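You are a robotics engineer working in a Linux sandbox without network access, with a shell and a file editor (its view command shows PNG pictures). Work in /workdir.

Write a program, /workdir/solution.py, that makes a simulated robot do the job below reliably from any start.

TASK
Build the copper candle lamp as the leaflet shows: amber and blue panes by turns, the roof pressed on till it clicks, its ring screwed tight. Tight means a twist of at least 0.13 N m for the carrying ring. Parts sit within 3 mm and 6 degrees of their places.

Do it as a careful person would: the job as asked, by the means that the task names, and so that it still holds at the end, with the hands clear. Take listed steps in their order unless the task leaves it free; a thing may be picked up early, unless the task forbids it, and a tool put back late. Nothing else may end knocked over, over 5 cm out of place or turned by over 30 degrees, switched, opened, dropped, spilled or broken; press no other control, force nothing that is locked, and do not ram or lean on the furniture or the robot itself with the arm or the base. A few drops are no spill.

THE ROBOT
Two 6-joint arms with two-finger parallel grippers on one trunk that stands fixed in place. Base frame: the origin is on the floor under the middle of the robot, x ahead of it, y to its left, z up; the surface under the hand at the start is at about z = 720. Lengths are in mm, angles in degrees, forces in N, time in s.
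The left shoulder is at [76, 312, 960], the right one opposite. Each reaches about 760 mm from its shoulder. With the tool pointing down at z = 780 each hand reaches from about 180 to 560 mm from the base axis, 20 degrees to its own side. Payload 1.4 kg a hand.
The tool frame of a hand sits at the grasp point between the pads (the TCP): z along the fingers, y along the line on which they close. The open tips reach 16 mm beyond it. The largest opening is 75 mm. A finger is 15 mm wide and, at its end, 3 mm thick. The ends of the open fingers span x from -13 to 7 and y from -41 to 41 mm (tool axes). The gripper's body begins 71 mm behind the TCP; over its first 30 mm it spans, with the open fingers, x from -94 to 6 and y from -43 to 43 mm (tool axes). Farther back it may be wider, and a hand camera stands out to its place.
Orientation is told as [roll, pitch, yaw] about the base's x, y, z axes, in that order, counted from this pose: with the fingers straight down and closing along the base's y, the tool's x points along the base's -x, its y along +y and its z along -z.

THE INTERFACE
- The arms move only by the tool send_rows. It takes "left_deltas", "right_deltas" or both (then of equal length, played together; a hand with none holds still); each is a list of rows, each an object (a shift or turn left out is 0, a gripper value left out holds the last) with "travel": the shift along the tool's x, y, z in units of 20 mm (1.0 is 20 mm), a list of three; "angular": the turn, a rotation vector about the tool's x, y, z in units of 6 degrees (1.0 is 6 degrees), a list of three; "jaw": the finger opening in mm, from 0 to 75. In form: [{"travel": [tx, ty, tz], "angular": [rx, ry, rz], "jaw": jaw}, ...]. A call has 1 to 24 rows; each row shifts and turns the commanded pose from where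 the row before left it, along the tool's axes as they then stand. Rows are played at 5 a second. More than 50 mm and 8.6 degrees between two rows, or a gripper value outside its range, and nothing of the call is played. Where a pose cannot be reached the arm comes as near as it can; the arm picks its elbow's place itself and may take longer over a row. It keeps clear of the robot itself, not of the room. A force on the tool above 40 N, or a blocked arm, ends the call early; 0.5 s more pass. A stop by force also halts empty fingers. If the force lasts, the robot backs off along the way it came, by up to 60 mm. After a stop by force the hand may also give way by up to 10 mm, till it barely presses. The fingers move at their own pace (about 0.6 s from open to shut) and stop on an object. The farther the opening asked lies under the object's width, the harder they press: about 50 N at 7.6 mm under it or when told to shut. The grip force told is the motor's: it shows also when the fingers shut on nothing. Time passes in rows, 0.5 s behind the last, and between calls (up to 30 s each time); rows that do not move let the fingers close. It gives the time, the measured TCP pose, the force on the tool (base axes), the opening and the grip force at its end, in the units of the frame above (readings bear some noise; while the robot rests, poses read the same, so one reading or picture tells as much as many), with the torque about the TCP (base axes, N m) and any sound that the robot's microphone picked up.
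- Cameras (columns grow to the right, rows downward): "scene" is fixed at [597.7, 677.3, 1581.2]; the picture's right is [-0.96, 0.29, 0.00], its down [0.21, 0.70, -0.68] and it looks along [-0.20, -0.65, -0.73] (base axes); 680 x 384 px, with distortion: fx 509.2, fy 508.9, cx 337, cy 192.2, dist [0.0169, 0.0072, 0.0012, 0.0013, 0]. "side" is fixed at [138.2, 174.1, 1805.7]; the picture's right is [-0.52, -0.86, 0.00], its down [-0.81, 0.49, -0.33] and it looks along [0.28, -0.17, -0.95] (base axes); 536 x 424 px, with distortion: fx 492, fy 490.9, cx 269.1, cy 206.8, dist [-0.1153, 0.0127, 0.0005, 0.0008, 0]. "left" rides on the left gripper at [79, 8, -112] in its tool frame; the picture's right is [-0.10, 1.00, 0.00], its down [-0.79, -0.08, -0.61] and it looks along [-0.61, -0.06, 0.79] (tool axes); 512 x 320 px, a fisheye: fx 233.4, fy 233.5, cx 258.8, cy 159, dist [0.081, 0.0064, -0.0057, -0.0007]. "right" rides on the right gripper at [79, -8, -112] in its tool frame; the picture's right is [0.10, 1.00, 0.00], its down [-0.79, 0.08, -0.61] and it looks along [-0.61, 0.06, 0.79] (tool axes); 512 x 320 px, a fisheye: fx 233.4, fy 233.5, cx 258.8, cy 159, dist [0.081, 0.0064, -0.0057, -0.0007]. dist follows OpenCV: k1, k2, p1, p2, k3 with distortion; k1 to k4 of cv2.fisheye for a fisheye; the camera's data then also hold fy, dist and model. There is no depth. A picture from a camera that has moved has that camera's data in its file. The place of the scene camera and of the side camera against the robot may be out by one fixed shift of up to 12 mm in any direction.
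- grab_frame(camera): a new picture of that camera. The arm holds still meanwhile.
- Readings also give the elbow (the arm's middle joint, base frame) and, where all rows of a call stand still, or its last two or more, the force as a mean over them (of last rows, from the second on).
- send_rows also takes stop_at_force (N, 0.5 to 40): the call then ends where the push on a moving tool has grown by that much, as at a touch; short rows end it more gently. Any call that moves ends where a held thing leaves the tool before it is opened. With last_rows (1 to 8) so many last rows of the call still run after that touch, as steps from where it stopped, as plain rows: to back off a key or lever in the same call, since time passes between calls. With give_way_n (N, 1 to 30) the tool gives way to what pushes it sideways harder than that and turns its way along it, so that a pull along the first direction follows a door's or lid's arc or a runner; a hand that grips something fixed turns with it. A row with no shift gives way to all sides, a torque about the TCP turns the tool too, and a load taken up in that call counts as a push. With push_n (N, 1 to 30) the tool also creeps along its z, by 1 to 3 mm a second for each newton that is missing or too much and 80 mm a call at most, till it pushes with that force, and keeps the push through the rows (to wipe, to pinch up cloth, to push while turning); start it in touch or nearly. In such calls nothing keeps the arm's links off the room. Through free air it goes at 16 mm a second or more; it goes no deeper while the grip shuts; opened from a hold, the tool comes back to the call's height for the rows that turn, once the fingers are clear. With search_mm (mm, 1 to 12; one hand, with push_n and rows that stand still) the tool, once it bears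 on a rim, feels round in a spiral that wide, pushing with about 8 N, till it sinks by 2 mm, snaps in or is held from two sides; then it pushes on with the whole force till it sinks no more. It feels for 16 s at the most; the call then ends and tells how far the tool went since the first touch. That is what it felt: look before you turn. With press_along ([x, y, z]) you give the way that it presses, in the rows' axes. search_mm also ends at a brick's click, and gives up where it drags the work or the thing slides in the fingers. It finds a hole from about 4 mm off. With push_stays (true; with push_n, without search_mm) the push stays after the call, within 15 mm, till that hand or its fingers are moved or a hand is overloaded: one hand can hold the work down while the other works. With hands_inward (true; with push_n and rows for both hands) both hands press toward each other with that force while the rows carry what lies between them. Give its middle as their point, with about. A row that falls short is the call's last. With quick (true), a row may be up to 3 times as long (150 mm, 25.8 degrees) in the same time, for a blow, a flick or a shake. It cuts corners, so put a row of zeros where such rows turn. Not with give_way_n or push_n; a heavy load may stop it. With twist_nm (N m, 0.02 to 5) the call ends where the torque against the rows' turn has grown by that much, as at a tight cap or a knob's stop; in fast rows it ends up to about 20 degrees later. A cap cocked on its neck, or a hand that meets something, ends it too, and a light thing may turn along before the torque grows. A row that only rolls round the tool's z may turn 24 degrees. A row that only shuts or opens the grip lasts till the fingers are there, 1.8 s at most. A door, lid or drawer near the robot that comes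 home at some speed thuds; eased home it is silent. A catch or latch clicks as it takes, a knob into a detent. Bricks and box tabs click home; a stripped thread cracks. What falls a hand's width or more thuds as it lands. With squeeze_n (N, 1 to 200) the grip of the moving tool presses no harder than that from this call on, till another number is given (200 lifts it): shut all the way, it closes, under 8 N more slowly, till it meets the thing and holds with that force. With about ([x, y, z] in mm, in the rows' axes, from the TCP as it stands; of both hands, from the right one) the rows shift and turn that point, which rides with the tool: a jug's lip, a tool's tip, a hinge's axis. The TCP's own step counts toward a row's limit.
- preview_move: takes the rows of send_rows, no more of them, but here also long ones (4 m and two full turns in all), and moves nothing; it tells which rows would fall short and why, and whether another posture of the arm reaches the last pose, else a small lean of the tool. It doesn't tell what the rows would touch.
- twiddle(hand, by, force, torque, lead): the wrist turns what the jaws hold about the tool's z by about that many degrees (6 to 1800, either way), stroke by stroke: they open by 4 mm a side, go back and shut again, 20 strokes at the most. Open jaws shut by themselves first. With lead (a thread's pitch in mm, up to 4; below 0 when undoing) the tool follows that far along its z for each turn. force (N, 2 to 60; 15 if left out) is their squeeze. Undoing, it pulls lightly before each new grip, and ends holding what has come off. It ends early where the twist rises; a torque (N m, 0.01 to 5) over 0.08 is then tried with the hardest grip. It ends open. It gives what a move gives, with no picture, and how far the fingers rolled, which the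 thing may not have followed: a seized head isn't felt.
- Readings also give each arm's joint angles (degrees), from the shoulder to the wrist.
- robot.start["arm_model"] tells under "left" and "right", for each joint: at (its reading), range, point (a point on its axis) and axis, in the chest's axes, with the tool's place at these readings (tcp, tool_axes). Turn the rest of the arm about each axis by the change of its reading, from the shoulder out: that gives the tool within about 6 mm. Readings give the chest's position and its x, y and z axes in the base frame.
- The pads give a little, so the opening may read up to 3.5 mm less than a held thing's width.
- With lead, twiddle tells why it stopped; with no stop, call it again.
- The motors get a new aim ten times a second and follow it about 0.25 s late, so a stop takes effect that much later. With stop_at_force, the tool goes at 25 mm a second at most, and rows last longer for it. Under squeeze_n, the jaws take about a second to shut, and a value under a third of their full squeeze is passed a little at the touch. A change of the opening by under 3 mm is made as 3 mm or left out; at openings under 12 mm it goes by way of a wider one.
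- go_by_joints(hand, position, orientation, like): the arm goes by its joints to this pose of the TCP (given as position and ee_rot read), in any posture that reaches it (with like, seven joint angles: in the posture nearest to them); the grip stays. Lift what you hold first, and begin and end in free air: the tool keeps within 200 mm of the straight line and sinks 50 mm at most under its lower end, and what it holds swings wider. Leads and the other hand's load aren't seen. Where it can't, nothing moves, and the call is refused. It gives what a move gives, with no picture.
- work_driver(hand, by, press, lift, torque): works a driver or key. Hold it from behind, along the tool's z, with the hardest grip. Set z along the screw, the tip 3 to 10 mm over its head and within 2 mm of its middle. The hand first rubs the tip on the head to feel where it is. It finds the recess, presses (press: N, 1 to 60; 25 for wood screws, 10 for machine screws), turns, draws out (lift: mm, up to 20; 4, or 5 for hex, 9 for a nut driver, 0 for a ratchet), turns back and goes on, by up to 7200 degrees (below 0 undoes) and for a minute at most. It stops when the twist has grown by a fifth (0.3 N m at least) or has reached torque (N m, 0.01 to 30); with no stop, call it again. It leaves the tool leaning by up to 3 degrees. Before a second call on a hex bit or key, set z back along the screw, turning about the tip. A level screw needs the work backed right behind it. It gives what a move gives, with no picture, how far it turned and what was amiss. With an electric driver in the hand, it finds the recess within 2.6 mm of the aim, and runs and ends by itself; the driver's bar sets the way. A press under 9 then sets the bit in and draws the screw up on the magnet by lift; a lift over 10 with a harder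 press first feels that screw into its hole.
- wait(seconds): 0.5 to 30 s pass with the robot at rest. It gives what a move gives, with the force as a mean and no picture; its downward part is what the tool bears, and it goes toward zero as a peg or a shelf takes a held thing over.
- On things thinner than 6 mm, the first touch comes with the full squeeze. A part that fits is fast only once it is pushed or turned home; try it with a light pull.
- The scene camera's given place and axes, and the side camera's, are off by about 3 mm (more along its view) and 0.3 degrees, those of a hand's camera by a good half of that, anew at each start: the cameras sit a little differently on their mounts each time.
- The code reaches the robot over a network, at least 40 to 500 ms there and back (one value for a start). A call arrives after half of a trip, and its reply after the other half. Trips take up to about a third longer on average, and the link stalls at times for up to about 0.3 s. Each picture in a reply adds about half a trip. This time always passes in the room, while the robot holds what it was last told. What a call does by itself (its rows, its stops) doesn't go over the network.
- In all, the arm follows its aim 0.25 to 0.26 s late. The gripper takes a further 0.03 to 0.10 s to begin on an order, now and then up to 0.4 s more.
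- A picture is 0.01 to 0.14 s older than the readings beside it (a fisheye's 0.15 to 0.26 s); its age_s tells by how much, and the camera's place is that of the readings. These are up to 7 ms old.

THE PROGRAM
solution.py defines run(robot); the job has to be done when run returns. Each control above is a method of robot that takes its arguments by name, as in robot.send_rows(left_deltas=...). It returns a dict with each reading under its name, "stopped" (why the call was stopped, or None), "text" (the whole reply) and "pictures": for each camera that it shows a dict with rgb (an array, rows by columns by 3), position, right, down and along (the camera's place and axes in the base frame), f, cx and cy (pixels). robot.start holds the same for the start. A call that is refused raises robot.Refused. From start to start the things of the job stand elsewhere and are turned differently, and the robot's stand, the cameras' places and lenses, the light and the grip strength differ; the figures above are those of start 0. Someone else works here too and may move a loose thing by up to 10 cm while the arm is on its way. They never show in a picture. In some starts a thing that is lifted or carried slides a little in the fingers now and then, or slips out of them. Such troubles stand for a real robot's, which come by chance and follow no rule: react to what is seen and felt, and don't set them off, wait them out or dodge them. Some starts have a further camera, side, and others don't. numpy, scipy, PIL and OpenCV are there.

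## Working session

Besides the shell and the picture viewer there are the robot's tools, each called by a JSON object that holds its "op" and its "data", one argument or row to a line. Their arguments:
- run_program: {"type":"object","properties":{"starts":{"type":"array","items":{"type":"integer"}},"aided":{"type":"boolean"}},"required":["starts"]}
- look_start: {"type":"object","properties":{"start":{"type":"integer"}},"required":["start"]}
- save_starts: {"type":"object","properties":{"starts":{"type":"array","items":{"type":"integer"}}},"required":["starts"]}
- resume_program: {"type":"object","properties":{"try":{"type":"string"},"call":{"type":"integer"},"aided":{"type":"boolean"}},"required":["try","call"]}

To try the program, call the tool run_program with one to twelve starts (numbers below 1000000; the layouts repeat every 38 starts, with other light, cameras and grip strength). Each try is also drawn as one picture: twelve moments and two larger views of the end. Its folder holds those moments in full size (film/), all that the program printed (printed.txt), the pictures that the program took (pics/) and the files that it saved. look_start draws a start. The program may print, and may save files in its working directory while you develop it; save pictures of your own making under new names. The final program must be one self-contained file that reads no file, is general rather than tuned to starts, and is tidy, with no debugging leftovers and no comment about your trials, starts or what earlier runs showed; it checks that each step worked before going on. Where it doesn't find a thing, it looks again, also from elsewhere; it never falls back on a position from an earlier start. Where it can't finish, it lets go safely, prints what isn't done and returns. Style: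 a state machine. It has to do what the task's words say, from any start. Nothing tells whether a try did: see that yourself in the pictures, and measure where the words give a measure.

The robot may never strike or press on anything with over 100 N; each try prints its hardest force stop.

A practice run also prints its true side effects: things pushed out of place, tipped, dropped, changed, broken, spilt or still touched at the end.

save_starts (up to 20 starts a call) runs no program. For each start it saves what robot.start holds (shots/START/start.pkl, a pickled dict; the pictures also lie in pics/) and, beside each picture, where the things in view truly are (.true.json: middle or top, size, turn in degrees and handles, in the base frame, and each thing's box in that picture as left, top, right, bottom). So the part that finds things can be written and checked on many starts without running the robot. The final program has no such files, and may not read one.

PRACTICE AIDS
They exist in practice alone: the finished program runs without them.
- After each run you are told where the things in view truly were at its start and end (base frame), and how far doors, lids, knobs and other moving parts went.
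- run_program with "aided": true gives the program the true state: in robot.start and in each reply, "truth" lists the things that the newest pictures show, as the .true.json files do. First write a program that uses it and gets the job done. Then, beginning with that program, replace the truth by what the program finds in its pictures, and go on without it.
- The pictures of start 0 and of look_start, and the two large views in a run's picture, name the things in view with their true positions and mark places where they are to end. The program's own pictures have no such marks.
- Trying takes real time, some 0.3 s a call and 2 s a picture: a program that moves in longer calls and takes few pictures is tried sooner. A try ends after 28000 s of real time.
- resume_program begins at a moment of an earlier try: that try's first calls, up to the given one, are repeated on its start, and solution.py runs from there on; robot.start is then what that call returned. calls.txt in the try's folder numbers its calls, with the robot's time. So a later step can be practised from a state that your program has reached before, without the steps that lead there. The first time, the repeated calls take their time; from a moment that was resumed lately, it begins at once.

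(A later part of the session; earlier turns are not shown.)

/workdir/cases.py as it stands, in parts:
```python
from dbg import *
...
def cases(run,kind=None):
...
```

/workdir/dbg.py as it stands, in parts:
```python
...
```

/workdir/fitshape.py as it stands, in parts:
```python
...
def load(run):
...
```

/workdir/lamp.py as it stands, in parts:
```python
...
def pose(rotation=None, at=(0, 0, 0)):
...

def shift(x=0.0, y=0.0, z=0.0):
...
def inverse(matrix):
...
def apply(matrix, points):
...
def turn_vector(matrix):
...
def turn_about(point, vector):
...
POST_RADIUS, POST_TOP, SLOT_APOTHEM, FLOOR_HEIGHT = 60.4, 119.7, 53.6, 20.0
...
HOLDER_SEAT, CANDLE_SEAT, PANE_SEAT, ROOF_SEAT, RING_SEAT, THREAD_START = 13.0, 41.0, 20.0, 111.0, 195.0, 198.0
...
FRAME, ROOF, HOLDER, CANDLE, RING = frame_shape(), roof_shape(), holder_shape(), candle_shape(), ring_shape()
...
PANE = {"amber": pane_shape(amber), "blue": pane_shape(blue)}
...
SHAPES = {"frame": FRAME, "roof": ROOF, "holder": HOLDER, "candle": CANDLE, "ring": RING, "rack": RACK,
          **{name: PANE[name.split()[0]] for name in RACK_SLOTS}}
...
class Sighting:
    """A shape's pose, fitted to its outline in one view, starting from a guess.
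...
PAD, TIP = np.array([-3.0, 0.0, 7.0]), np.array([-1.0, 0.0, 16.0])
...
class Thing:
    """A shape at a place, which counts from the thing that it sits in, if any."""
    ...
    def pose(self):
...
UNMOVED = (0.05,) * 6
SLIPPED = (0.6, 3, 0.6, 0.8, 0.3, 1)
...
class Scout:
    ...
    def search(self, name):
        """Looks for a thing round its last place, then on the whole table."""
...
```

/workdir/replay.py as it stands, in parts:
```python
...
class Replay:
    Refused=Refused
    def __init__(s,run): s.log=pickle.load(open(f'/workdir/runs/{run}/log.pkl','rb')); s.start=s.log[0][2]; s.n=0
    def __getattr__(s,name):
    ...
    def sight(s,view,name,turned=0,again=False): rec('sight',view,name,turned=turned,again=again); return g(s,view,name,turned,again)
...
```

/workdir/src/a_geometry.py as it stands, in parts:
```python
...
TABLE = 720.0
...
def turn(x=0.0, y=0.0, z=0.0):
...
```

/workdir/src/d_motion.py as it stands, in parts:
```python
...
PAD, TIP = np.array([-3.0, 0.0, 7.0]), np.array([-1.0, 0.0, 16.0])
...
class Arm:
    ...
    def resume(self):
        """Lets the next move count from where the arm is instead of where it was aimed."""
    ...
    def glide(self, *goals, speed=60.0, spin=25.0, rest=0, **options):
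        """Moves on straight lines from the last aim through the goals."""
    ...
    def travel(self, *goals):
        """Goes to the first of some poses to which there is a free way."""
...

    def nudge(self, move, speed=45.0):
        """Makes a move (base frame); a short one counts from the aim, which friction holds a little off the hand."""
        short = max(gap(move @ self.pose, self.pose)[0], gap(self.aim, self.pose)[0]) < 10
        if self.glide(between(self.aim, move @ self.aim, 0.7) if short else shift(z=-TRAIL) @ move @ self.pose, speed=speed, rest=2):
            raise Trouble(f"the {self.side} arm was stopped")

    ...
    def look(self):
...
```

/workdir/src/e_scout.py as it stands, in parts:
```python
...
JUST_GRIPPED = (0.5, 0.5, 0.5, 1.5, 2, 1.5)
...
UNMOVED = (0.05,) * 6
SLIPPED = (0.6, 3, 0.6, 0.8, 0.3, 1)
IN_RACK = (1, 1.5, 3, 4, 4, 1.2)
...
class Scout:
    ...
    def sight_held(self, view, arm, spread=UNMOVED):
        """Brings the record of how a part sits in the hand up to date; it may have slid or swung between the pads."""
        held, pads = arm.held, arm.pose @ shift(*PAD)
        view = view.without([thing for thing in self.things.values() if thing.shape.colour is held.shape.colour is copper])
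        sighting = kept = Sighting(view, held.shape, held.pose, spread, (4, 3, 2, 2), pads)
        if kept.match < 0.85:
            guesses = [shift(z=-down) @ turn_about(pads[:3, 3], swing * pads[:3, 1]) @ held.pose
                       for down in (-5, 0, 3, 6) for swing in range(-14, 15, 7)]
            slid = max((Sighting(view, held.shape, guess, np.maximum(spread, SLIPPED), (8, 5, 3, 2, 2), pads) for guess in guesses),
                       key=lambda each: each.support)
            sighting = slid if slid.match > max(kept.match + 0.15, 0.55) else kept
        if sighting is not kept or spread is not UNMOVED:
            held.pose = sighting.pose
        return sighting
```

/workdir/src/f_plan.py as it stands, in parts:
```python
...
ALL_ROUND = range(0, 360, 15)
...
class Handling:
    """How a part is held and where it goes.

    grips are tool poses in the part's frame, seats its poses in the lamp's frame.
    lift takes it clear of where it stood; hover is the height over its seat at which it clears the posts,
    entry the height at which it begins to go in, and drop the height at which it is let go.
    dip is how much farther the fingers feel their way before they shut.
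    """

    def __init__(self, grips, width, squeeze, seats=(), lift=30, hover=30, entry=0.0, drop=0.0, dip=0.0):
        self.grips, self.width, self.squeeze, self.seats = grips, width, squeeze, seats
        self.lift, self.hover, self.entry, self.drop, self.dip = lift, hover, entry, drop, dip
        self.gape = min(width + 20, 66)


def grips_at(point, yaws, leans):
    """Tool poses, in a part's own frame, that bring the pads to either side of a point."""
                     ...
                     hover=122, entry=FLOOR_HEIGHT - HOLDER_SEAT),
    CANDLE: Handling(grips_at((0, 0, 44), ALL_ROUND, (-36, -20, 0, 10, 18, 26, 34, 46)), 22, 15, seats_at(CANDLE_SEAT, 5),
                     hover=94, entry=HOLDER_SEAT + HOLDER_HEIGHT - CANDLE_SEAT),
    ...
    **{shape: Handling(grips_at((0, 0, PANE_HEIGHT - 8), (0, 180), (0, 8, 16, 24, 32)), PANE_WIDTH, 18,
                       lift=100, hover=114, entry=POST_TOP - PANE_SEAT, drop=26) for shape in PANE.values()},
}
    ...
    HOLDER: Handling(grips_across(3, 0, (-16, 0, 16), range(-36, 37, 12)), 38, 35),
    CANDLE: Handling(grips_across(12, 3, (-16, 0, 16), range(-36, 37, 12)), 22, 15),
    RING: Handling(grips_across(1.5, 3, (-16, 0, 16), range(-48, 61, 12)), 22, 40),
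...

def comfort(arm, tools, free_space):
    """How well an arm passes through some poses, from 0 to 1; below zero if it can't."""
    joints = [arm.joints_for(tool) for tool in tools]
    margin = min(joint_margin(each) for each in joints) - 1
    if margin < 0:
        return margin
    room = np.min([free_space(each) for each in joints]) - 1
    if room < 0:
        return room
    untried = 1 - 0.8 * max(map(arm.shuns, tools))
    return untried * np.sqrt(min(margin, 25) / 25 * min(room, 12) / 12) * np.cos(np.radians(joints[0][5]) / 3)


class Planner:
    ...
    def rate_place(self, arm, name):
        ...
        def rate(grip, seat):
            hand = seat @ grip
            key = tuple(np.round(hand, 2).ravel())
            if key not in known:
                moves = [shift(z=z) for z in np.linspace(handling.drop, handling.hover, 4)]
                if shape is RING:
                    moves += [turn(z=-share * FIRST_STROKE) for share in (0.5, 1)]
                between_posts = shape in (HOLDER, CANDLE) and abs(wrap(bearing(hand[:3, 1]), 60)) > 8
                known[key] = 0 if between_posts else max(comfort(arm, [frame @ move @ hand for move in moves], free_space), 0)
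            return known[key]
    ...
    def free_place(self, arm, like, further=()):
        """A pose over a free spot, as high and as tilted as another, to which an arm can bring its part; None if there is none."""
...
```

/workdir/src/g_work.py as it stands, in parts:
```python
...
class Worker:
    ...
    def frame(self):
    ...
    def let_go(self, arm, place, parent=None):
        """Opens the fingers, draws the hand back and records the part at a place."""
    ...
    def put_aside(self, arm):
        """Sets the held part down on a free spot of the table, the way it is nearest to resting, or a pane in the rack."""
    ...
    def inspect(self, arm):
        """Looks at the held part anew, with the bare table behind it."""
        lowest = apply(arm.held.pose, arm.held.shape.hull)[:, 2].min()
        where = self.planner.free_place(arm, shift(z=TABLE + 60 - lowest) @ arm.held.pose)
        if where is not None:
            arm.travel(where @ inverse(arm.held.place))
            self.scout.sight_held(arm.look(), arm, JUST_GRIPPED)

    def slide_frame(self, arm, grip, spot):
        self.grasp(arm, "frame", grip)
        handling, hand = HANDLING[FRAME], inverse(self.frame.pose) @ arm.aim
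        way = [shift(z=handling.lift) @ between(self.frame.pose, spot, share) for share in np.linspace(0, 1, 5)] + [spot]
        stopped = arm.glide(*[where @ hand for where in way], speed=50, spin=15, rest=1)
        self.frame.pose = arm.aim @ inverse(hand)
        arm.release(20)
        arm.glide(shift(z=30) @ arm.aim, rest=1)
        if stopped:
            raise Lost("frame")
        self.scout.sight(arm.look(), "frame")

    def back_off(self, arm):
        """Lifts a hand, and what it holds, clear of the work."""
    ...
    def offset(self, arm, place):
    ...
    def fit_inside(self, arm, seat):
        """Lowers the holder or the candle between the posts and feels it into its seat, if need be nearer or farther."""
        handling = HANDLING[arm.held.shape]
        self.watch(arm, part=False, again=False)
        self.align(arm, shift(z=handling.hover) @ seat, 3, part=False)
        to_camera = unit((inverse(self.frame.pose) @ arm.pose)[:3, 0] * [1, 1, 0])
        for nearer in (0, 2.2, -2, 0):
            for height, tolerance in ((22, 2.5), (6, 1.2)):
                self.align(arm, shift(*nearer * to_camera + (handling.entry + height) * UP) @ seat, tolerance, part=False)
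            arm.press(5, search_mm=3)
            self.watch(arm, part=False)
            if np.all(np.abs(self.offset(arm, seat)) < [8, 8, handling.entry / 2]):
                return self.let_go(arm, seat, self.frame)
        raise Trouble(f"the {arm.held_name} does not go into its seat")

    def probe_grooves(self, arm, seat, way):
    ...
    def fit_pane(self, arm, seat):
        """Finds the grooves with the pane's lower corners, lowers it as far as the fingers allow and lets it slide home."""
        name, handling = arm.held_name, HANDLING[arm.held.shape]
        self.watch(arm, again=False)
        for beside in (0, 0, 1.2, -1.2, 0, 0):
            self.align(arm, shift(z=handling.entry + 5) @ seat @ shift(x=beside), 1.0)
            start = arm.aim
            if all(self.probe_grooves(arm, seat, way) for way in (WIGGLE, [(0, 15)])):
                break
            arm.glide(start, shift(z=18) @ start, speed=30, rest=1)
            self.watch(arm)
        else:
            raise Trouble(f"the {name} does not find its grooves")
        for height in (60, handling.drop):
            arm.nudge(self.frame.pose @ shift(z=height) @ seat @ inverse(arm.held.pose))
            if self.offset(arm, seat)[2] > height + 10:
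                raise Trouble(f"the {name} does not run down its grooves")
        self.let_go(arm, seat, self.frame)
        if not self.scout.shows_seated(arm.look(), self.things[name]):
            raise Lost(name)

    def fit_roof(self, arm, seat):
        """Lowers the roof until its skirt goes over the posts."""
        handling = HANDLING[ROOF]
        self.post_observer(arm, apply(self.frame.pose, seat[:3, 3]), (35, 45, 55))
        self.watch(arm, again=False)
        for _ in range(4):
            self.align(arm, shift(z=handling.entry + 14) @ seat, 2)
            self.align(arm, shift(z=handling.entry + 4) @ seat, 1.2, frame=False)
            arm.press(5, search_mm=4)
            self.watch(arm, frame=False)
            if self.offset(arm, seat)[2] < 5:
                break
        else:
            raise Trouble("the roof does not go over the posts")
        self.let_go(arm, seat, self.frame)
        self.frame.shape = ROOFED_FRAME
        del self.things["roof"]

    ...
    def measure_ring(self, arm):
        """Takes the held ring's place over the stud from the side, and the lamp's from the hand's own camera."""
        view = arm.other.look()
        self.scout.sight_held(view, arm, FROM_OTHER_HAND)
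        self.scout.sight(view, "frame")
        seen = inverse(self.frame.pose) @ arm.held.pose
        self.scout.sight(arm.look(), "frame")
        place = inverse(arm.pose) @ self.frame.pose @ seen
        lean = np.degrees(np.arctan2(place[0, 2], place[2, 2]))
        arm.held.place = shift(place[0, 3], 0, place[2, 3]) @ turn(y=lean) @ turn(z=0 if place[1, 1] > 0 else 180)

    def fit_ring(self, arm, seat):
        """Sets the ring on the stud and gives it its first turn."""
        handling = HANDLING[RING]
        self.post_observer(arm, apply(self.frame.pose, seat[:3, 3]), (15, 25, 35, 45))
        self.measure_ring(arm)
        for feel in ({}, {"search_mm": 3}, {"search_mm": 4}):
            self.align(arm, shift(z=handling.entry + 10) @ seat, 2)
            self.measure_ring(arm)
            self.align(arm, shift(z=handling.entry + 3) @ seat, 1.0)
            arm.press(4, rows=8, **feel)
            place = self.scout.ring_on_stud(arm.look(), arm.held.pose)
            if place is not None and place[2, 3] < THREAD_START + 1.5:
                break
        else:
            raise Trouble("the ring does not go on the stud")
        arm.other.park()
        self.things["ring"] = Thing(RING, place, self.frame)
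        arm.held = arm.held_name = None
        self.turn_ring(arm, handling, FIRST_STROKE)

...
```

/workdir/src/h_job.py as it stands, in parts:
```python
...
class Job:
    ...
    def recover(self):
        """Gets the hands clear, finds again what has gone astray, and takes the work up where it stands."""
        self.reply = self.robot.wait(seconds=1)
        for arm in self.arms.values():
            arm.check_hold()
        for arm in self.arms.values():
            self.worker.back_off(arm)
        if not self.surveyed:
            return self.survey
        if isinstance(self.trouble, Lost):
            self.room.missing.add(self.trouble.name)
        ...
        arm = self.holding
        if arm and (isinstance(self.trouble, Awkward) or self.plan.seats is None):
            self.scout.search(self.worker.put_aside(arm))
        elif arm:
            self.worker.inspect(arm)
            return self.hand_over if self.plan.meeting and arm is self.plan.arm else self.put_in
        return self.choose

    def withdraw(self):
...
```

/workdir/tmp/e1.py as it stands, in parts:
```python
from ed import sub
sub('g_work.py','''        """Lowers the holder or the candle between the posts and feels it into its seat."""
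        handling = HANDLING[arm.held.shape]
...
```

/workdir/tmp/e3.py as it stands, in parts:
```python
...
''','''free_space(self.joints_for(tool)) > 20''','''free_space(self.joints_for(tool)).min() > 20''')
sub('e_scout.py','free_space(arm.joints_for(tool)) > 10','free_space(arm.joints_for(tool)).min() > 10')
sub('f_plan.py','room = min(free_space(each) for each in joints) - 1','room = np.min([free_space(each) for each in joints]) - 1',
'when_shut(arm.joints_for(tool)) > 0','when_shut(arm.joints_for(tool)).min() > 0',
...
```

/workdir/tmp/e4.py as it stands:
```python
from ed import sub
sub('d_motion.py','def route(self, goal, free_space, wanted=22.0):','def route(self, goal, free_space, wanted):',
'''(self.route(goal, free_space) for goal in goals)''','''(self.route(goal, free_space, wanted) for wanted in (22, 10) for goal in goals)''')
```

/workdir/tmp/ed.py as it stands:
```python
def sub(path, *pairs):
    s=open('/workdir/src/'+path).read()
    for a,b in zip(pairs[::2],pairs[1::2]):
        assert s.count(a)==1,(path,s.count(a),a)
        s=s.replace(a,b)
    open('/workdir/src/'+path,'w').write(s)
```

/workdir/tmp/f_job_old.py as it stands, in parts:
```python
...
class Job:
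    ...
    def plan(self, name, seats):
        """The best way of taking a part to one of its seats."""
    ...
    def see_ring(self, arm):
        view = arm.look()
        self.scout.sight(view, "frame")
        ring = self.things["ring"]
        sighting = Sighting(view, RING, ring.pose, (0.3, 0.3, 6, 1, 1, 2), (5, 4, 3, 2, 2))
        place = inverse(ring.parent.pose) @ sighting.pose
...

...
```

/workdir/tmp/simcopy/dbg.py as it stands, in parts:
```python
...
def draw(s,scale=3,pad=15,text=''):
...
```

View /workdir/tmp/m.png

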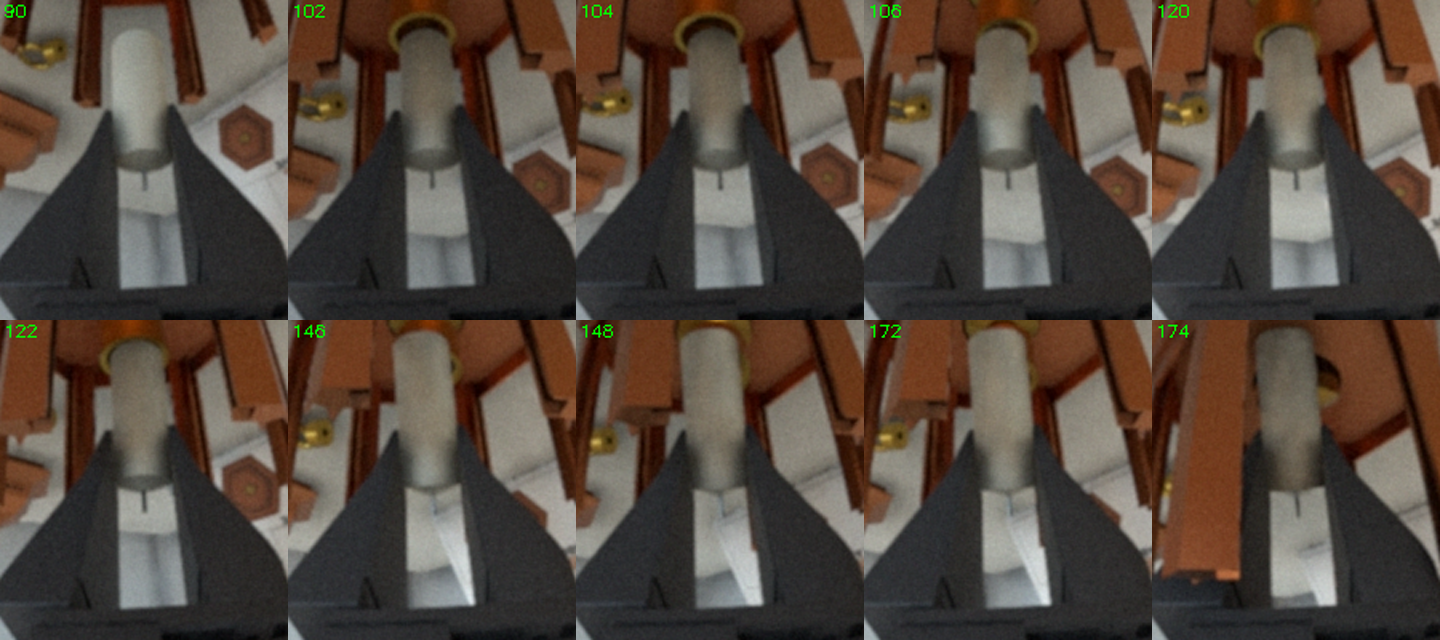

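```bash
cd /workdir && cat > tmp/presses.py <<'E'
import re,glob,sys
for f in sorted(glob.glob('/workdir/runs/0%s_*/log.txt'%sys.argv[1])):
    cur=None; out={}; L=open(f).read().split('\n')
    for i,l in enumerate(L):
        m=re.search(r"STATE (\w+) \['(\w+)",l)
        if m: cur=m[2] if m[1]=='put_in' else None
        if cur in('holder','candle') and '  press ' in l:
            b=[x for x in L[:i] if '  rel ' in x][-1]; a=[x for x in L[i:] if '  rel ' in x][0]
            g=lambda x: re.search(r'rel \[(\S+) (\S+) (\S+) yaw \S+ tilt (\S+)\]',x).groups()
            out.setdefault(cur,[]).append('(%s)>(%s)'%(' '.join(g(b)[:3]),' '.join(g(a))))
    print(f.split('/')[3][-2:],' | '.join(k[0]+' '+' '.join(v[:3])+(' +%d'%(len(v)-3) if len(v)>3 else '') for k,v in out.items()))
E
python tmp/presses.py '[34][80]' | tail -18
```

```text
60 h (-0.8 0.2 24.1)>(2.1 1.3 12.9 2.0) | c (0.6 0.1 64.2)>(3.0 2.0 41.8 3.6)
61 h (-1.0 -0.5 24.3)>(2.3 -1.8 13.0 2.7) | c (-0.3 0.3 62.9)>(2.5 -2.0 43.3 2.6)
62 h (-0.2 0.3 25.8)>(2.8 -1.8 13.4 1.7) | c (0.8 -0.4 63.7)>(0.5 -2.9 42.5 2.4)
63 h (0.6 -1.0 23.7)>(2.0 -1.5 12.1 2.6) | c (-1.1 0.2 62.3)>(-0.3 -0.7 43.0 1.4)
64 h (0.9 0.2 25.4)>(1.4 -0.4 13.8 0.6) | c (-0.7 0.3 61.5)>(2.9 0.4 60.6 2.6) (-1.5 0.8 60.5)>(4.8 0.1 59.9 3.5) (-3.6 0.6 61.8)>(-10.4 8.3 27.8 0.2)
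65 h (0.2 0.1 24.8)>(1.4 -1.4 13.4 1.8) | c (0.8 0.1 64.7)>(2.7 -1.0 53.9 2.7) (-0.4 0.7 62.0)>(5.1 -2.4 45.9 1.8)
66 h (-0.1 -0.1 27.1)>(2.7 -2.2 12.8 3.2) | c (1.0 0.3 66.0)>(-0.2 -1.4 43.2 3.4)
67 h (-0.0 0.1 28.1)>(2.1 0.8 13.0 2.0) | c (-0.7 0.6 62.4)>(2.3 -1.8 42.6 2.9)
68 h (0.2 -0.7 28.3)>(1.7 1.0 13.4 0.8) | c (-0.5 0.6 66.6)>(1.7 -1.8 43.9 3.3)
69 h (0.5 -0.5 26.9)>(1.4 -0.6 13.3 1.5) | c (0.8 0.3 68.1)>(2.8 -1.5 42.3 1.1)
70 h (-0.2 0.8 26.6)>(1.0 -0.1 13.1 0.5) | c (0.9 0.3 62.3)>(-0.0 -0.7 43.1 1.8)
71 h (-0.2 -0.4 29.2)>(1.3 -1.1 13.3 2.4) | c (0.7 0.4 64.4)>(0.5 -3.8 41.6 3.5)
72 h (1.0 0.5 28.3)>(3.0 1.4 13.3 2.0) | c (0.0 0.5 62.6)>(-0.6 -0.4 44.1 1.7)
73 h (-0.1 -1.1 28.4)>(1.6 -1.3 12.4 3.3) | c (0.5 0.2 66.3)>(2.9 1.0 41.6 2.8)
74 h (0.3 -0.4 27.2)>(0.5 -1.2 12.7 3.0) | c (1.0 -0.1 66.9)>(1.9 -0.4 41.3 2.9)
75 h (-1.0 0.3 26.2)>(1.2 -0.8 12.7 2.6) | c (0.5 0.6 65.6)>(2.3 -2.2 61.8 1.5) (-2.5 1.0 63.3)>(-0.2 -0.8 44.1 0.7)
91 h (-0.4 0.8 26.3)>(-0.6 -3.1 12.0 3.5) | c (-0.4 -0.6 64.7)>(0.6 -4.2 62.0 2.3) (-0.0 2.7 62.6)>(1.0 -0.8 61.5 4.8) (-3.0 4.5 60.1)>(-3.1 8.2 59.4 2.0) +25
93 h (0.3 -0.0 25.0)>(2.1 1.0 17.0 2.2) (-4.3 -0.6 23.7)>(-2.4 0.1 23.2 0.9) (1.6 1.1 19.4)>(1.9 1.2 16.9 0.9) +2 | c (0.1 0.0 66.9)>(1.8 -0.4 42.2 2.4)
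```

```bash
cd /workdir && cat > tmp/ringfit.py <<'E'
import re,glob,sys
for f in sorted(glob.glob('/workdir/runs/0%s_*/log.txt'%sys.argv[1])):
    cur=None; out={}; L=open(f).read().split('\n'); own=[]
    for i,l in enumerate(L):
        m=re.search(r"STATE (\w+) \['?(\w*)",l)
        if m: cur=m[2] if m[1]=='put_in' else None
        if cur in('ring','roof') and '  press ' in l: out[cur]=out.get(cur,0)+1
        if cur=='ring' and 'see held ring' in l: own.append(re.search(r'ring (\S+)/',l)[1])
    print(f.split('/')[3][-2:],out,' '.join(own)[:90],[l.split('Setback: ')[1][:40] for l in L if 'Setback' in l][:6])
E
python tmp/ringfit.py '[34][80]' | tail -18; grep -h "stroke" runs/040_start7[0-5]/log.txt | grep "True" | cut -c1-130; grep -A60 "^class Calibration" src/a_geometry.py
```

```text
60 {'roof': 1, 'ring': 2} 0.69 0.64 0.65 0.78 0.64 0.81 0.73 0.33 0.60 0.58 0.71 0.72 0.64 0.72 0.60 0.56 []
61 {'roof': 1, 'ring': 2} 0.56 0.75 0.74 0.69 0.69 0.66 0.70 0.74 0.59 0.74 0.78 0.63 0.65 ['the amber pane 3 does not show as it was', 'the amber pane 3 does not show as it was']
62 {'roof': 1, 'ring': 2} 0.62 0.78 0.88 0.50 0.70 0.81 0.76 0.76 0.59 0.55 0.82 0.80 0.67 0.69 ['the ring is nowhere to be seen', 'the holder is not where it was', 'the roof has slipped out of the fingers']
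63 {'roof': 1, 'ring': 2} 0.79 0.77 0.79 0.84 0.77 0.83 0.80 0.83 0.71 0.83 0.58 0.69 0.69 0.66 0.63 []
64 {}  ['the amber pane 1 has slipped out of the ', 'the amber pane 1 is not where it was', 'the amber pane 1 is not where it was', 'the amber pane 1 is not where it was', 'the amber pane 1 is not where it was', 'the amber pane 1 is not where it was']
65 {'roof': 2, 'ring': 2} 0.66 0.77 0.63 0.58 0.65 0.73 0.66 0.69 0.77 0.80 0.67 0.75 ["the holder can't be put in as it is held", 'the blue pane 2 does not find its groove', 'the roof does not click']
66 {'roof': 1, 'ring': 1} 0.82 0.79 0.74 0.76 0.72 ['the amber pane 2 does not show as it was']
67 {'roof': 1, 'ring': 3} 0.57 0.70 0.68 0.86 0.66 0.71 0.76 0.20 0.63 0.79 0.79 0.79 0.64 0.66 0.48 0.70 0.70 0.78  ['the ring does not show as it was held', 'the left arm was stopped']
68 {'roof': 1, 'ring': 1} 0.71 0.66 0.86 0.81 0.75 0.56 []
69 {'roof': 1, 'ring': 2} 0.87 0.74 0.82 0.84 0.79 0.79 0.71 0.68 0.84 0.79 ['the candle is nowhere to be seen', 'the candle is not where it was', 'the amber pane 2 has slipped out of the ']
70 {'roof': 1, 'ring': 2} 0.85 0.86 0.76 0.71 0.62 0.77 0.76 0.69 0.79 0.79 ['the ring has slipped out of the fingers', 'the ring has slipped out of the fingers']
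71 {'roof': 1, 'ring': 1} 0.74 0.87 0.70 0.85 []
72 {'roof': 1, 'ring': 2} 0.75 0.68 0.87 0.83 0.85 0.80 0.75 0.76 0.64 []
73 {'roof': 1, 'ring': 1} 0.76 0.88 0.83 0.64 0.74 0.83 0.81 ['the blue pane 2 has slipped out of the f', 'the ring has slipped out of the fingers']
74 {'roof': 1, 'ring': 1} 0.79 0.86 0.80 0.83 0.79 0.81 []
75 {'roof': 3, 'ring': 2} 0.74 0.78 0.68 0.62 0.25 0.66 0.67 0.66 0.78 ['the roof has slipped out of the fingers', 'the frame is not where it was', 'the roof does not click']
91 {}  ['the candle does not go into its seat', 'the candle does not go into its seat', 'the candle does not go into its seat', 'the candle does not go into its seat', 'the candle does not go into its seat', 'the candle does not go into its seat']
93 {}  ['the holder has slipped out of the finger', 'the holder has slipped out of the finger', 'the holder does not go into its seat', 'the amber pane 3 has slipped out of the ', 'the amber pane 3 does not show as it was', 'the amber pane 3 does not run down its g']
[625]   stroke left 105 tight (True, False) ring [0.0 0.0 193.9 yaw -112.0 tilt 0.0] frame [460.9 18.9 720.4 yaw -63.9 tilt 0.4] t
[637]   stroke left 90 tight (True, np.True_) ring [0.0 0.0 194.5 yaw -118.7 tilt 0.0] frame [465.4 13.6 720.8 yaw -78.9 tilt 0.2]
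[508]   stroke left 90 tight (True, False) ring [0.0 0.0 194.8 yaw -172.6 tilt 0.0] frame [393.9 66.2 720.5 yaw 174.5 tilt 0.3] tr
[520]   stroke left 90 tight (True, np.True_) ring [0.0 0.0 194.6 yaw -178.9 tilt 0.0] frame [397.0 60.3 720.8 yaw 152.3 tilt 0.3]
[597]   stroke left 90 tight (True, np.True_) ring [0.0 0.0 194.3 yaw 61.0 tilt 0.0] frame [494.8 53.8 721.0 yaw 99.5 tilt 0.1] tr
[564]   stroke left 105 tight (True, False) ring [0.0 0.0 194.0 yaw 4.4 tilt 0.0] frame [334.5 3.3 720.6 yaw -18.9 tilt 0.4] true 
[576]   stroke left 90 tight (True, np.True_) ring [0.0 0.0 193.8 yaw 0.8 tilt 0.0] frame [338.7 -2.8 721.2 yaw -40.8 tilt 0.4] tr
[544]   stroke left 90 tight (True, np.True_) ring [0.0 0.0 193.9 yaw 1.1 tilt 0.0] frame [328.2 -2.4 722.2 yaw 140.2 tilt 0.4] tr
[681]   stroke left 90 tight (True, np.True_) ring [0.0 0.0 194.4 yaw 1.5 tilt 0.0] frame [396.3 81.5 720.2 yaw 158.6 tilt 0.3] tr
class Calibration:
    """Kalman filter over each arm's joint offsets and camera mount, and the frame's place."""

    ARM_SPREAD = [0.5, 0.7, 0.7, 2.8, 0.7, 2.6, 0.2, 0.2, 0.2, 1.2, 1.2, 1.5]
    ARM_NOISE = [0.2, 0.2, 0.2, 0.9, 0.9, 0.9]
    FIRST = {"left": 0, "right": 12}
    PLACE = slice(24, 27)

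    def __init__(self, start):
        self.state, self.known = np.zeros(27), set()
        self.covariance = np.diag(np.square(self.ARM_SPREAD * 2 + [100.0] * 3))
        self.given_mount = {side: inverse(read_pose(start, side)) @ picture_pose(start["pictures"][side])
                            for side in SHOULDER}

    def errors(self, side, state=None):
        return (self.state if state is None else state)[self.FIRST[side]:][:12]

    def tool(self, side, joints, state=None):
        return forward(side, joints + self.errors(side, state)[:6] + sag(joints))

    def joints_for(self, side, tool):
        joints = solve_joints(side, tool) - self.errors(side)[:6]
        return joints - sag(joints)

    def mount(self, side, state=None):
        errors = self.errors(side, state)
        return shift(*errors[9:]) @ self.given_mount[side] @ turn(*errors[6:9])

    def frame(self, state=None):
        x, y, yaw = (self.state if state is None else state)[self.PLACE]
        return shift(x, y, TABLE) @ turn(z=yaw)

    def loosen_frame(self, spread, new_pose=None):
        self.covariance[self.PLACE, self.PLACE] += np.eye(3) * spread ** 2
        if new_pose is not None:
            self.state[self.PLACE] = new_pose[0, 3], new_pose[1, 3], bearing(new_pose[:3, 0])

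    def learn(self, view, sighting):
        """Takes in a free fit of the frame; tells whether it agreed with what is known."""
        seen = inverse(view.camera) @ sighting.pose
        seen = seen @ turn(z=60 * round((self.state[26] - bearing(sighting.pose[:3, 0])) / 60))
        middle = FRAME.centre

        def misfit(state):
            placed = self.tool(view.side, view.joints, state) @ self.mount(view.side, state) @ seen
            frame = self.frame(state)
            return np.r_[turn_vector(placed @ inverse(frame)), apply(placed, middle) - apply(frame, middle)]

        lever = np.eye(6)
        lever[3:, :3] = np.cross(np.eye(3), apply(sighting.pose, middle) - view.tool[:3, 3]).T * np.pi / 180
        noise = sighting.covariance + lever @ np.diag(np.square(self.ARM_NOISE)) @ lever.T
        state = self.state
        for _ in range(2):
            residual = misfit(state)
            slope = np.array([misfit(state + step) - residual for step in np.eye(27) * 1e-3]).T * 1e3
            surprise = residual + slope @ (self.state - state)
            weight = np.linalg.inv(slope @ self.covariance @ slope.T + noise)
            gain = self.covariance @ slope.T @ weight
            state = self.state - gain @ surprise
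        if surprise @ weight @ surprise > 40:
            return False
```

```bash
cd /workdir && cat > t81.py <<'E'
from cases import *
for s in range(66,76):
    run='040_start%d'%s; ys=[]; seat=[]; pan=[]
    log=pickle.load(open(f'runs/{run}/log.pkl','rb'))
    for j,v,c in cases(run):
        if c['kind']=='held' and c['side']==c['arm']:
            name,hp,tool=c['held'][c['arm']]
            if name=='ring' and tuple(c['spread'])==UNMOVED:
                k=Sighting(v,RING,hp,(.05,.05,.05,.05,2,.05),(6,4,3,2,2),tool@shift(*PAD)); ys.append('%.1f(%.2f)'%((inverse(tool)@k.pose)[1,3],k.match))
            if 'pane' in name and tuple(c['spread'])==JUST_GRIPPED:
                k=Sighting(v,SHAPES[name],hp,JUST_GRIPPED,(4,3,2,2),tool@shift(*PAD)); pan.append('%s%.1f'%(c['side'][0],apply(inverse(tool)@k.pose,(0,0,90))[1]))
        if c['kind']=='sight' and c['name']=='frame' and c['side'] in c['held'] and c['held'][c['side']][0]=='ring' and 'push_n' in log[c['n']-1][1]:
            name,hp,tool=c['held'][c['side']]
            f=j.scout.sight(v,'frame').pose; d=hp[:3,3]-apply(f,(0,0,198)); seat.append((c['side'][0],round(d@tool[:3,1],1),round(d@np.cross(tool[:3,1],UP),1),round(d[2],1)))
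    print(s,' '.join(ys[:7]),'| panes',' '.join(pan),'| after press',str(seat).replace('np.float64',''))
E
python t81.py
```

```text
66 0.1(0.79) 0.1(0.77) -0.1(0.73) | panes l-1.4 l1.0 l0.9 l1.0 l0.6 l0.7 l0.4 | after press [('l', (-0.6), (4.0), (-1.5))]
67 -1.1(0.37) -1.0(0.68) -0.8(0.68) -1.0(0.66) -1.2(0.79) -0.9(0.33) -0.9(0.63) | panes l-0.3 l-0.2 l-1.1 l-0.4 l-0.4 l-0.3 | after press [('l', (-0.5), (-0.2), (8.9)), ('l', (-0.4), (1.4), (2.1)), ('l', (-0.2), (-0.9), (-0.4))]
68 -0.2(0.63) -0.2(0.56) -0.5(0.80) -0.6(0.76) | panes l-0.5 l-0.7 l-1.1 l-0.7 l-0.5 l-0.7 | after press [('l', (-0.3), (2.0), (-0.4))]
69 0.5(0.79) 0.5(0.81) 0.6(0.83) 0.7(0.83) 1.0(0.82) 1.0(0.77) 0.7(0.79) | panes l-0.6 l-0.7 l-0.7 l-0.4 l-0.9 l-0.7 | after press [('r', (-0.8), (0.5), (3.6)), ('r', (0.5), (2.5), (-1.4))]
70 -0.3(0.64) -1.0(0.74) -1.0(0.71) -0.7(0.77) 0.1(0.73) 0.2(0.74) -0.4(0.68) | panes l0.5 l0.2 l0.6 l0.2 l0.3 l0.3 | after press [('l', (-2.6), (1.9), (2.4)), ('l', (-0.9), (6.9), (-2.6))]
71 0.4(0.34) 0.4(0.51) | panes l-0.0 l0.0 l-0.0 l0.0 l0.2 l-0.4 | after press [('l', (0.6), (-0.0), (-0.8))]
72 -1.1(0.70) -0.4(0.60) -0.2(0.70) -0.5(0.81) -0.3(0.72) -0.3(0.62) | panes l-0.1 l-0.0 l-0.2 l-0.2 l0.1 l-0.1 | after press [('l', (0.6), (1.0), (2.1)), ('l', (-1.4), (5.0), (-2.7))]
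73 -0.4(0.76) -0.3(0.71) -0.2(0.78) 0.1(0.77) 0.0(0.80) | panes l0.0 l0.3 l0.6 l0.2 l0.4 l0.2 | after press [('l', (-0.7), (1.7), (-1.4))]
74 0.5(0.60) 0.5(0.80) -0.1(0.82) -0.0(0.80) | panes l0.2 l-0.2 l0.2 l0.3 l0.3 l0.2 | after press [('l', (-0.1), (3.1), (-1.9))]
75 -1.6(0.80) -1.9(0.73) -2.0(0.68) -0.7(0.81) -0.9(0.77) -0.9(0.47) | panes l-0.3 l-0.3 l-0.4 l-0.5 l-0.5 l-0.4 | after press [('l', (-1.2), (1.0), (2.2)), ('l', (-3.5), (6.6), (-1.2))]
```

```bash
cd /workdir && cat > t82.py <<'E'
from cases import *
import sys,time
from t80lib import *
ims=[]
for run,ns in [('040_start91',(92,102,106,124,148,150,172,183,187,192,220)),('040_start75',range(60,140)),('040_start66',range(60,140))]:
    for j,v,c in cases(run,'sight'):
        if c['n'] not in ns or c['side'] not in c['held'] or c['held'][c['side']][0]!='candle': continue
        name,hp,tool=c['held'][c['side']]; held=Thing(SHAPES[name],hp)
        r=wide(v,held,tool,UNMOVED)
        k=Sighting(v,held.shape,hp,UNMOVED,(4,3,2,2),tool@shift(*PAD))
        def dev(s):
            d=inverse(tool)@s.pose@inverse(inverse(tool)@hp); return '(%.2f %d swing %.0f foot %s)'%(s.match,s.support,turn_vector(d)[1],(inverse(tool)@s.pose-inverse(tool)@hp)[:3,3].round(0))
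        print(run,c['n'],'kept %.2f/%.0f'%(k.match,k.support),*[dev(s) for s,d,w in r[:2]])
        if '91' in run: ims+= [draw(k,240,text='%d kept'%c['n']),draw(r[0][0],240,text='wide')]
show(ims,8)
E
cat > t80lib.py <<'E'
from dbg import *
def wide(view,held,tool,spread):
    pads=tool@shift(*PAD)
    gs=[(d,s,shift(z=-d)@turn_about(pads[:3,3],s*pads[:3,1])@held.pose) for d in range(-24,25,6) for s in range(-42,43,7)]
    return sorted(((Sighting(view,held.shape,g,np.maximum(spread,SLIPPED),(8,5,3,2,2),pads),d,s) for d,s,g in gs),key=lambda e:-e[0].support)
def show(ims,cols):
    H=max(i.shape[0] for i in ims); W=max(i.shape[1] for i in ims); M=np.zeros((H*((len(ims)+cols-1)//cols),W*cols,3),np.uint8)
    for i,t in enumerate(ims): M[i//cols*H:][:t.shape[0],i%cols*W:][:,:t.shape[1]]=t
    cv2.imwrite('/workdir/tmp/m.png',M)
E
python t82.py
```

```text
040_start91 92 kept 0.36/24 (0.51 32 swing -1 foot [-0.  0.  1.]) (0.50 31 swing -2 foot [-0.  0.  1.])
040_start91 102 kept 0.38/24 (0.60 42 swing 3 foot [ 6.  0. 10.]) (0.48 42 swing 35 foot [27.  1. -2.])
040_start91 106 kept 0.33/22 (0.66 43 swing -2 foot [-0.  0.  1.]) (0.65 42 swing 0 foot [0. 1. 1.])
040_start91 124 kept 0.22/15 (0.77 53 swing 8 foot [ 5.  1. -3.]) (0.72 51 swing 11 foot [ 6.  1. -4.])
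040_start91 148 kept 0.04/3 (0.61 46 swing 38 foot [ 22.   0. -15.]) (0.60 45 swing 40 foot [ 20.   0. -21.])
040_start91 150 kept 0.15/10 (0.63 48 swing 40 foot [ 21.   1. -21.]) (0.63 48 swing 44 foot [ 22.   1. -20.])
040_start91 172 kept 0.13/8 (0.66 50 swing 39 foot [ 20.   1. -20.]) (0.64 48 swing 35 foot [ 19.   1. -18.])
040_start91 183 kept 0.24/15 (0.59 43 swing 21 foot [14.  0. -4.]) (0.59 43 swing 27 foot [16.  1. -7.])
040_start91 187 kept 0.33/22 (0.48 42 swing 18 foot [19. -1. 13.]) (0.47 41 swing 13 foot [18. -1. 16.])
040_start91 220 kept 0.15/9 (0.28 20 swing 43 foot [ 17.  -0. -29.]) (0.21 20 swing 44 foot [31. -0. -3.])
040_start75 85 kept 0.44/23 (0.53 36 swing 43 foot [ 26.  -0. -18.]) (0.71 36 swing -1 foot [-1.  1.  0.])
040_start75 87 kept 0.71/37 (0.74 37 swing -1 foot [-0.  1.  1.]) (0.73 37 swing 1 foot [ 0.  1. -0.])
040_start75 89 kept 0.59/32 (0.64 40 swing 27 foot [ 11.   0. -23.]) (0.51 39 swing 11 foot [16.  0. 18.])
040_start75 91 kept 0.75/41 (0.56 46 swing 17 foot [23.  1. 14.]) (0.53 44 swing 26 foot [25.  1.  9.])
040_start75 93 kept 0.59/29 (0.53 43 swing 25 foot [24.  0. 10.]) (0.49 41 swing 30 foot [26.  1.  7.])
040_start75 95 kept 0.85/45 (0.90 49 swing 1 foot [-0.  1.  0.]) (0.62 48 swing 11 foot [16.  1. 18.])
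040_start75 97 kept 0.82/45 (0.57 45 swing 10 foot [18.  0. 17.]) (0.56 44 swing 14 foot [19.  0. 16.])
040_start75 99 kept 0.78/43 (0.63 44 swing 3 foot [ 9. -0. 15.]) (0.69 42 swing 6 foot [ 8. -0.  9.])
040_start75 101 kept 0.69/36 (0.65 42 swing 23 foot [17. -0. -5.]) (0.63 40 swing 27 foot [19. -0. -8.])
040_start75 103 kept 0.76/41 (0.51 44 swing 25 foot [27.  1.  9.]) (0.51 44 swing 30 foot [29.  1.  6.])
040_start75 105 kept 0.78/43 (0.79 43 swing 1 foot [ 0.  0. -0.]) (0.79 42 swing -0 foot [0. 0. 0.])
040_start75 107 kept 0.73/40 (0.76 41 swing 1 foot [ 0.  0. -0.]) (0.77 41 swing -1 foot [-0.  0.  0.])
040_start75 109 kept 0.87/48 (0.85 46 swing 1 foot [ 1.  0. -0.]) (0.83 44 swing 0 foot [ 0.  0. -0.])
040_start75 111 kept 0.40/21 (0.47 38 swing 24 foot [23.  0. 11.]) (0.44 36 swing 42 foot [30. -0. -7.])
040_start66 89 kept 0.65/42 (0.78 49 swing 0 foot [-0.  1.  1.]) (0.78 48 swing -1 foot [-0.  1.  1.])
040_start66 91 kept 0.35/23 (0.80 50 swing -0 foot [-0.  1.  1.]) (0.79 49 swing -1 foot [-1.  1.  1.])
040_start66 93 kept 0.47/30 (0.60 38 swing 1 foot [ 0.  1. -0.]) (0.56 36 swing 2 foot [ 1.  1. -1.])
040_start66 95 kept 0.57/36 (0.68 42 swing 0 foot [ 0.  1. -0.]) (0.68 42 swing -0 foot [ 0.  1. -0.])
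040_start66 97 kept 0.21/13 (0.68 37 swing -0 foot [-6.  1. -9.]) (0.41 35 swing 34 foot [27.  1. -1.])
```

View /workdir/tmp/m.png

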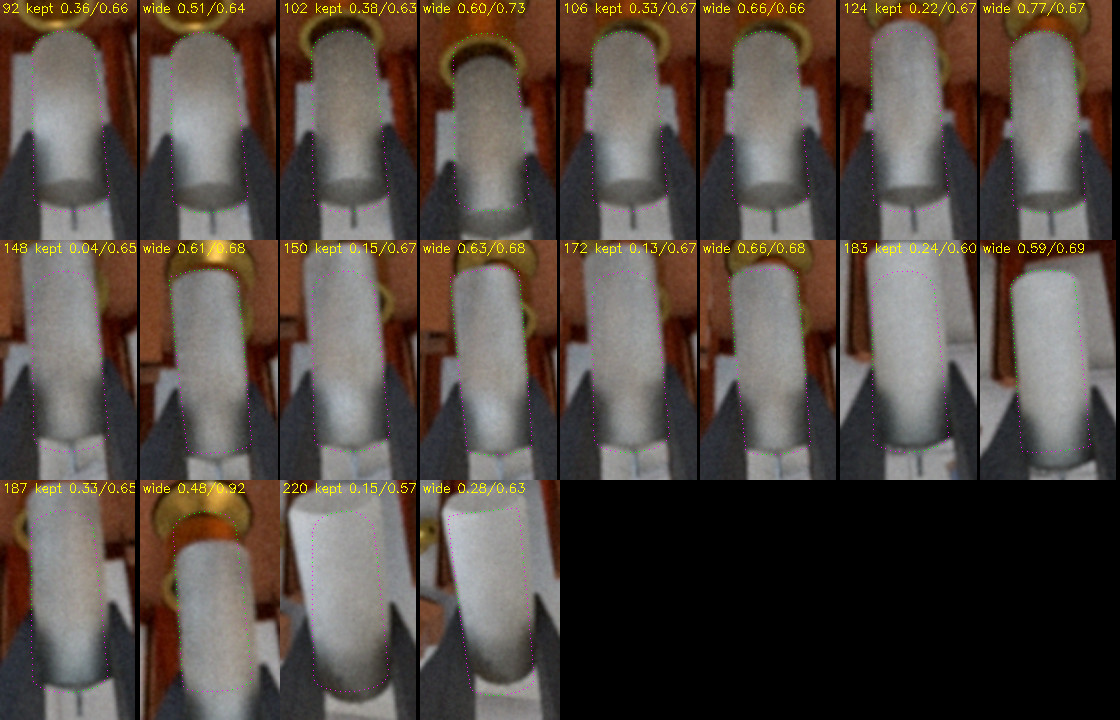

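```bash
cd /workdir/tmp && cat > e41.py <<'E'
from ed import sub
sub('d_motion.py','''    def nudge(self, move, speed=45.0):''','''    def lift_off(self, height=25):
        """Rises from what the hand has pressed on; only in free air does it show where the arm is aimed."""
        self.glide(shift(z=height) @ self.aim, rest=1)
        self.resume()

    def nudge(self, move, speed=45.0):''')
sub('e_scout.py','''        sighting = kept = Sighting(view, held.shape, held.pose, spread, (4, 3, 2, 2), pads)
        if kept.match < 0.85:
            guesses = [shift(z=-down) @ turn_about(pads[:3, 3], swing * pads[:3, 1]) @ held.pose
                       for down in (-5, 0, 3, 6) for swing in range(-14, 15, 7)]
            slid = max((Sighting(view, held.shape, guess, np.maximum(spread, SLIPPED), (8, 5, 3, 2, 2), pads) for guess in guesses),
                       key=lambda each: each.support)
            sighting = slid if slid.match > max(kept.match + 0.15, 0.55) else kept
        if sighting is not kept or spread is not UNMOVED:
''','''        sighting = kept = Sighting(view, held.shape, held.pose, spread, (4, 3, 2, 2), pads)

        def slid(downs, swings, needed):
            guesses = [shift(z=-down) @ turn_about(pads[:3, 3], swing * pads[:3, 1]) @ held.pose for down in downs for swing in swings]
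            best = max((Sighting(view, held.shape, guess, np.maximum(spread, SLIPPED), (8, 5, 3, 2, 2), pads) for guess in guesses),
                       key=lambda each: each.support)
            return best if best.match > max(sighting.match + 0.15, needed) else sighting

        if sighting.match < 0.85:
            sighting = slid((-5, 0, 3, 6), range(-14, 15, 7), 0.55)
        if sighting.match < 0.6:
            sighting = slid(range(-24, 25, 6), range(-42, 43, 7), 0.75)
        if sighting is not kept or spread is not UNMOVED:
''',
'''SLIPPED = ''','''SIDEWAYS = (0.05, 0.05, 0.05, 0.05, 1.5, 0.05)
SLIPPED = ''')
sub('f_plan.py','''    entry the height at which it begins to go in, and drop the height at which it is let go.
''','''    and entry the height at which it begins to go in.
''','''entry=0.0, drop=0.0, dip=0.0):''','''entry=0.0, dip=0.0):''',
'''self.lift, self.hover, self.entry, self.drop, self.dip = lift, hover, entry, drop, dip''','''self.lift, self.hover, self.entry, self.dip = lift, hover, entry, dip''',
'''entry=POST_TOP - PANE_SEAT, drop=26)''','''entry=POST_TOP - PANE_SEAT)''',
'''grips_at((0, 0, 44), ALL_ROUND, (-36, -20, 0, 10, 18, 26, 34, 46)), 22, 15,''','''grips_at((0, 0, 38), ALL_ROUND, (-36, -20, 0, 10, 18, 26, 34, 46)), 22, 30,''',
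'''range(-36, 37, 12)), 22, 15),''','''range(-36, 37, 12)), 22, 30),''',
'''np.linspace(handling.drop, handling.hover, 4)]''','''np.linspace(drop_height(shape, hand), handling.hover, 4)]''',
'''def comfort(arm, tools, free_space):''','''def drop_height(shape, hand):
    """How high over its seat a part is let go: a pane as low as the fingertips stay above the posts."""
    return POST_TOP + 7 - apply(hand, TIP)[2] if shape in PANE.values() else 0


def comfort(arm, tools, free_space):''')
sub('g_work.py','''        """Looks at the held part anew, with the bare table behind it."""
        lowest = apply(arm.held.pose, arm.held.shape.hull)[:, 2].min()
        where = self.planner.free_place(arm, shift(z=TABLE + 60 - lowest) @ arm.held.pose)
        if where is not None:
            arm.travel(where @ inverse(arm.held.place))
            self.scout.sight_held(arm.look(), arm, JUST_GRIPPED)
''','''        """Looks at the held part anew, with the bare table behind it; tells whether it may go on in this grip."""
        lowest = apply(arm.held.pose, arm.held.shape.hull)[:, 2].min()
        where = self.planner.free_place(arm, shift(z=TABLE + 60 - lowest) @ arm.held.pose)
        if where is None:
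            return True
        arm.travel(where @ inverse(arm.held.place))
        return self.scout.sight_held(arm.look(), arm, JUST_GRIPPED).match > 0.5 and arm.held.shape is not CANDLE
''',
'''        for nearer in (0, 2.2, -2, 0):''','''        for nearer in (0.7, 2.5, -1.2):''',
'''                return self.let_go(arm, seat, self.frame)
        raise''','''                return self.let_go(arm, seat, self.frame)
            arm.lift_off()
        raise''',
'''        for height in (60, handling.drop):
''','''        lowest = drop_height(arm.held.shape, seat @ inverse(arm.held.place))
        for height in (lowest / 2 + 47, lowest):
''',
'''            if self.offset(arm, seat)[2] < 5:
                break
''','''            if self.offset(arm, seat)[2] < 5:
                break
            arm.lift_off()
''',
'''        self.scout.sight(arm.look(), "frame")
        place = inverse(arm.pose) @ self.frame.pose @ seen
''','''        view = arm.look()
        self.scout.sight(view, "frame")
        place = inverse(arm.pose) @ self.frame.pose @ seen
''',
'''turn(z=0 if place[1, 1] > 0 else 180)
''','''turn(z=0 if place[1, 1] > 0 else 180)
        arm.held.pose = Sighting(view, RING, arm.held.pose, SIDEWAYS, (5, 4, 3, 2), arm.pose).pose
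''',
'''        for feel in ({}, {"search_mm": 3}, {"search_mm": 4}):''','''        for feel in ({}, {"search_mm": 3}, {"search_mm": 3}, {"search_mm": 4}):''',
'''            if place is not None and place[2, 3] < THREAD_START + 1.5:
                break
''','''            if place is not None and place[2, 3] < THREAD_START + 1.5:
                break
            arm.lift_off(18)
''')
sub('h_job.py','''        if arm and (isinstance(self.trouble, Awkward) or self.plan.seats is None):
            self.scout.search(self.worker.put_aside(arm))
        elif arm:
            self.worker.inspect(arm)
            return self.hand_over if self.plan.meeting and arm is self.plan.arm else self.put_in
        return self.choose
''','''        if arm and self.plan.seats and not isinstance(self.trouble, Awkward) and self.worker.inspect(arm):
            return self.hand_over if self.plan.meeting and arm is self.plan.arm else self.put_in
        if arm:
            self.scout.search(self.worker.put_aside(arm))
        return self.choose
''')
E
python e41.py; cd ..; ./build.sh; sed -n 1,40p src/a_geometry.py
```

```text
"""Builds the copper candle lamp: frame, holder, candle, panes, roof, carrying ring.

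The parts are found and measured by fitting their outlines to the hand cameras' pictures.
Every look at the frame also refines the arms' calibration.  Lengths are in mm, angles in
degrees; poses are 4 x 4 matrices in the base frame unless their name says otherwise.
"""
import collections
import copy
import itertools
import re

import cv2
import numpy as np
from scipy.spatial.distance import cdist
from scipy.spatial.transform import Rotation

TABLE = 720.0
UP = np.array([0.0, 0.0, 1.0])


class Trouble(Exception):
    """A step did not go as it should."""


class Lost(Trouble):
    """A thing is not where it was thought to be."""

    def __init__(self, name):
        super().__init__(f"the {name} is not where it was")
        self.name = name


class Awkward(Trouble):
    """A part has to be set down and taken anew."""


# ---------------------------------------------------------------- geometry

def pose(rotation=None, at=(0, 0, 0)):
    matrix = np.eye(4)
```

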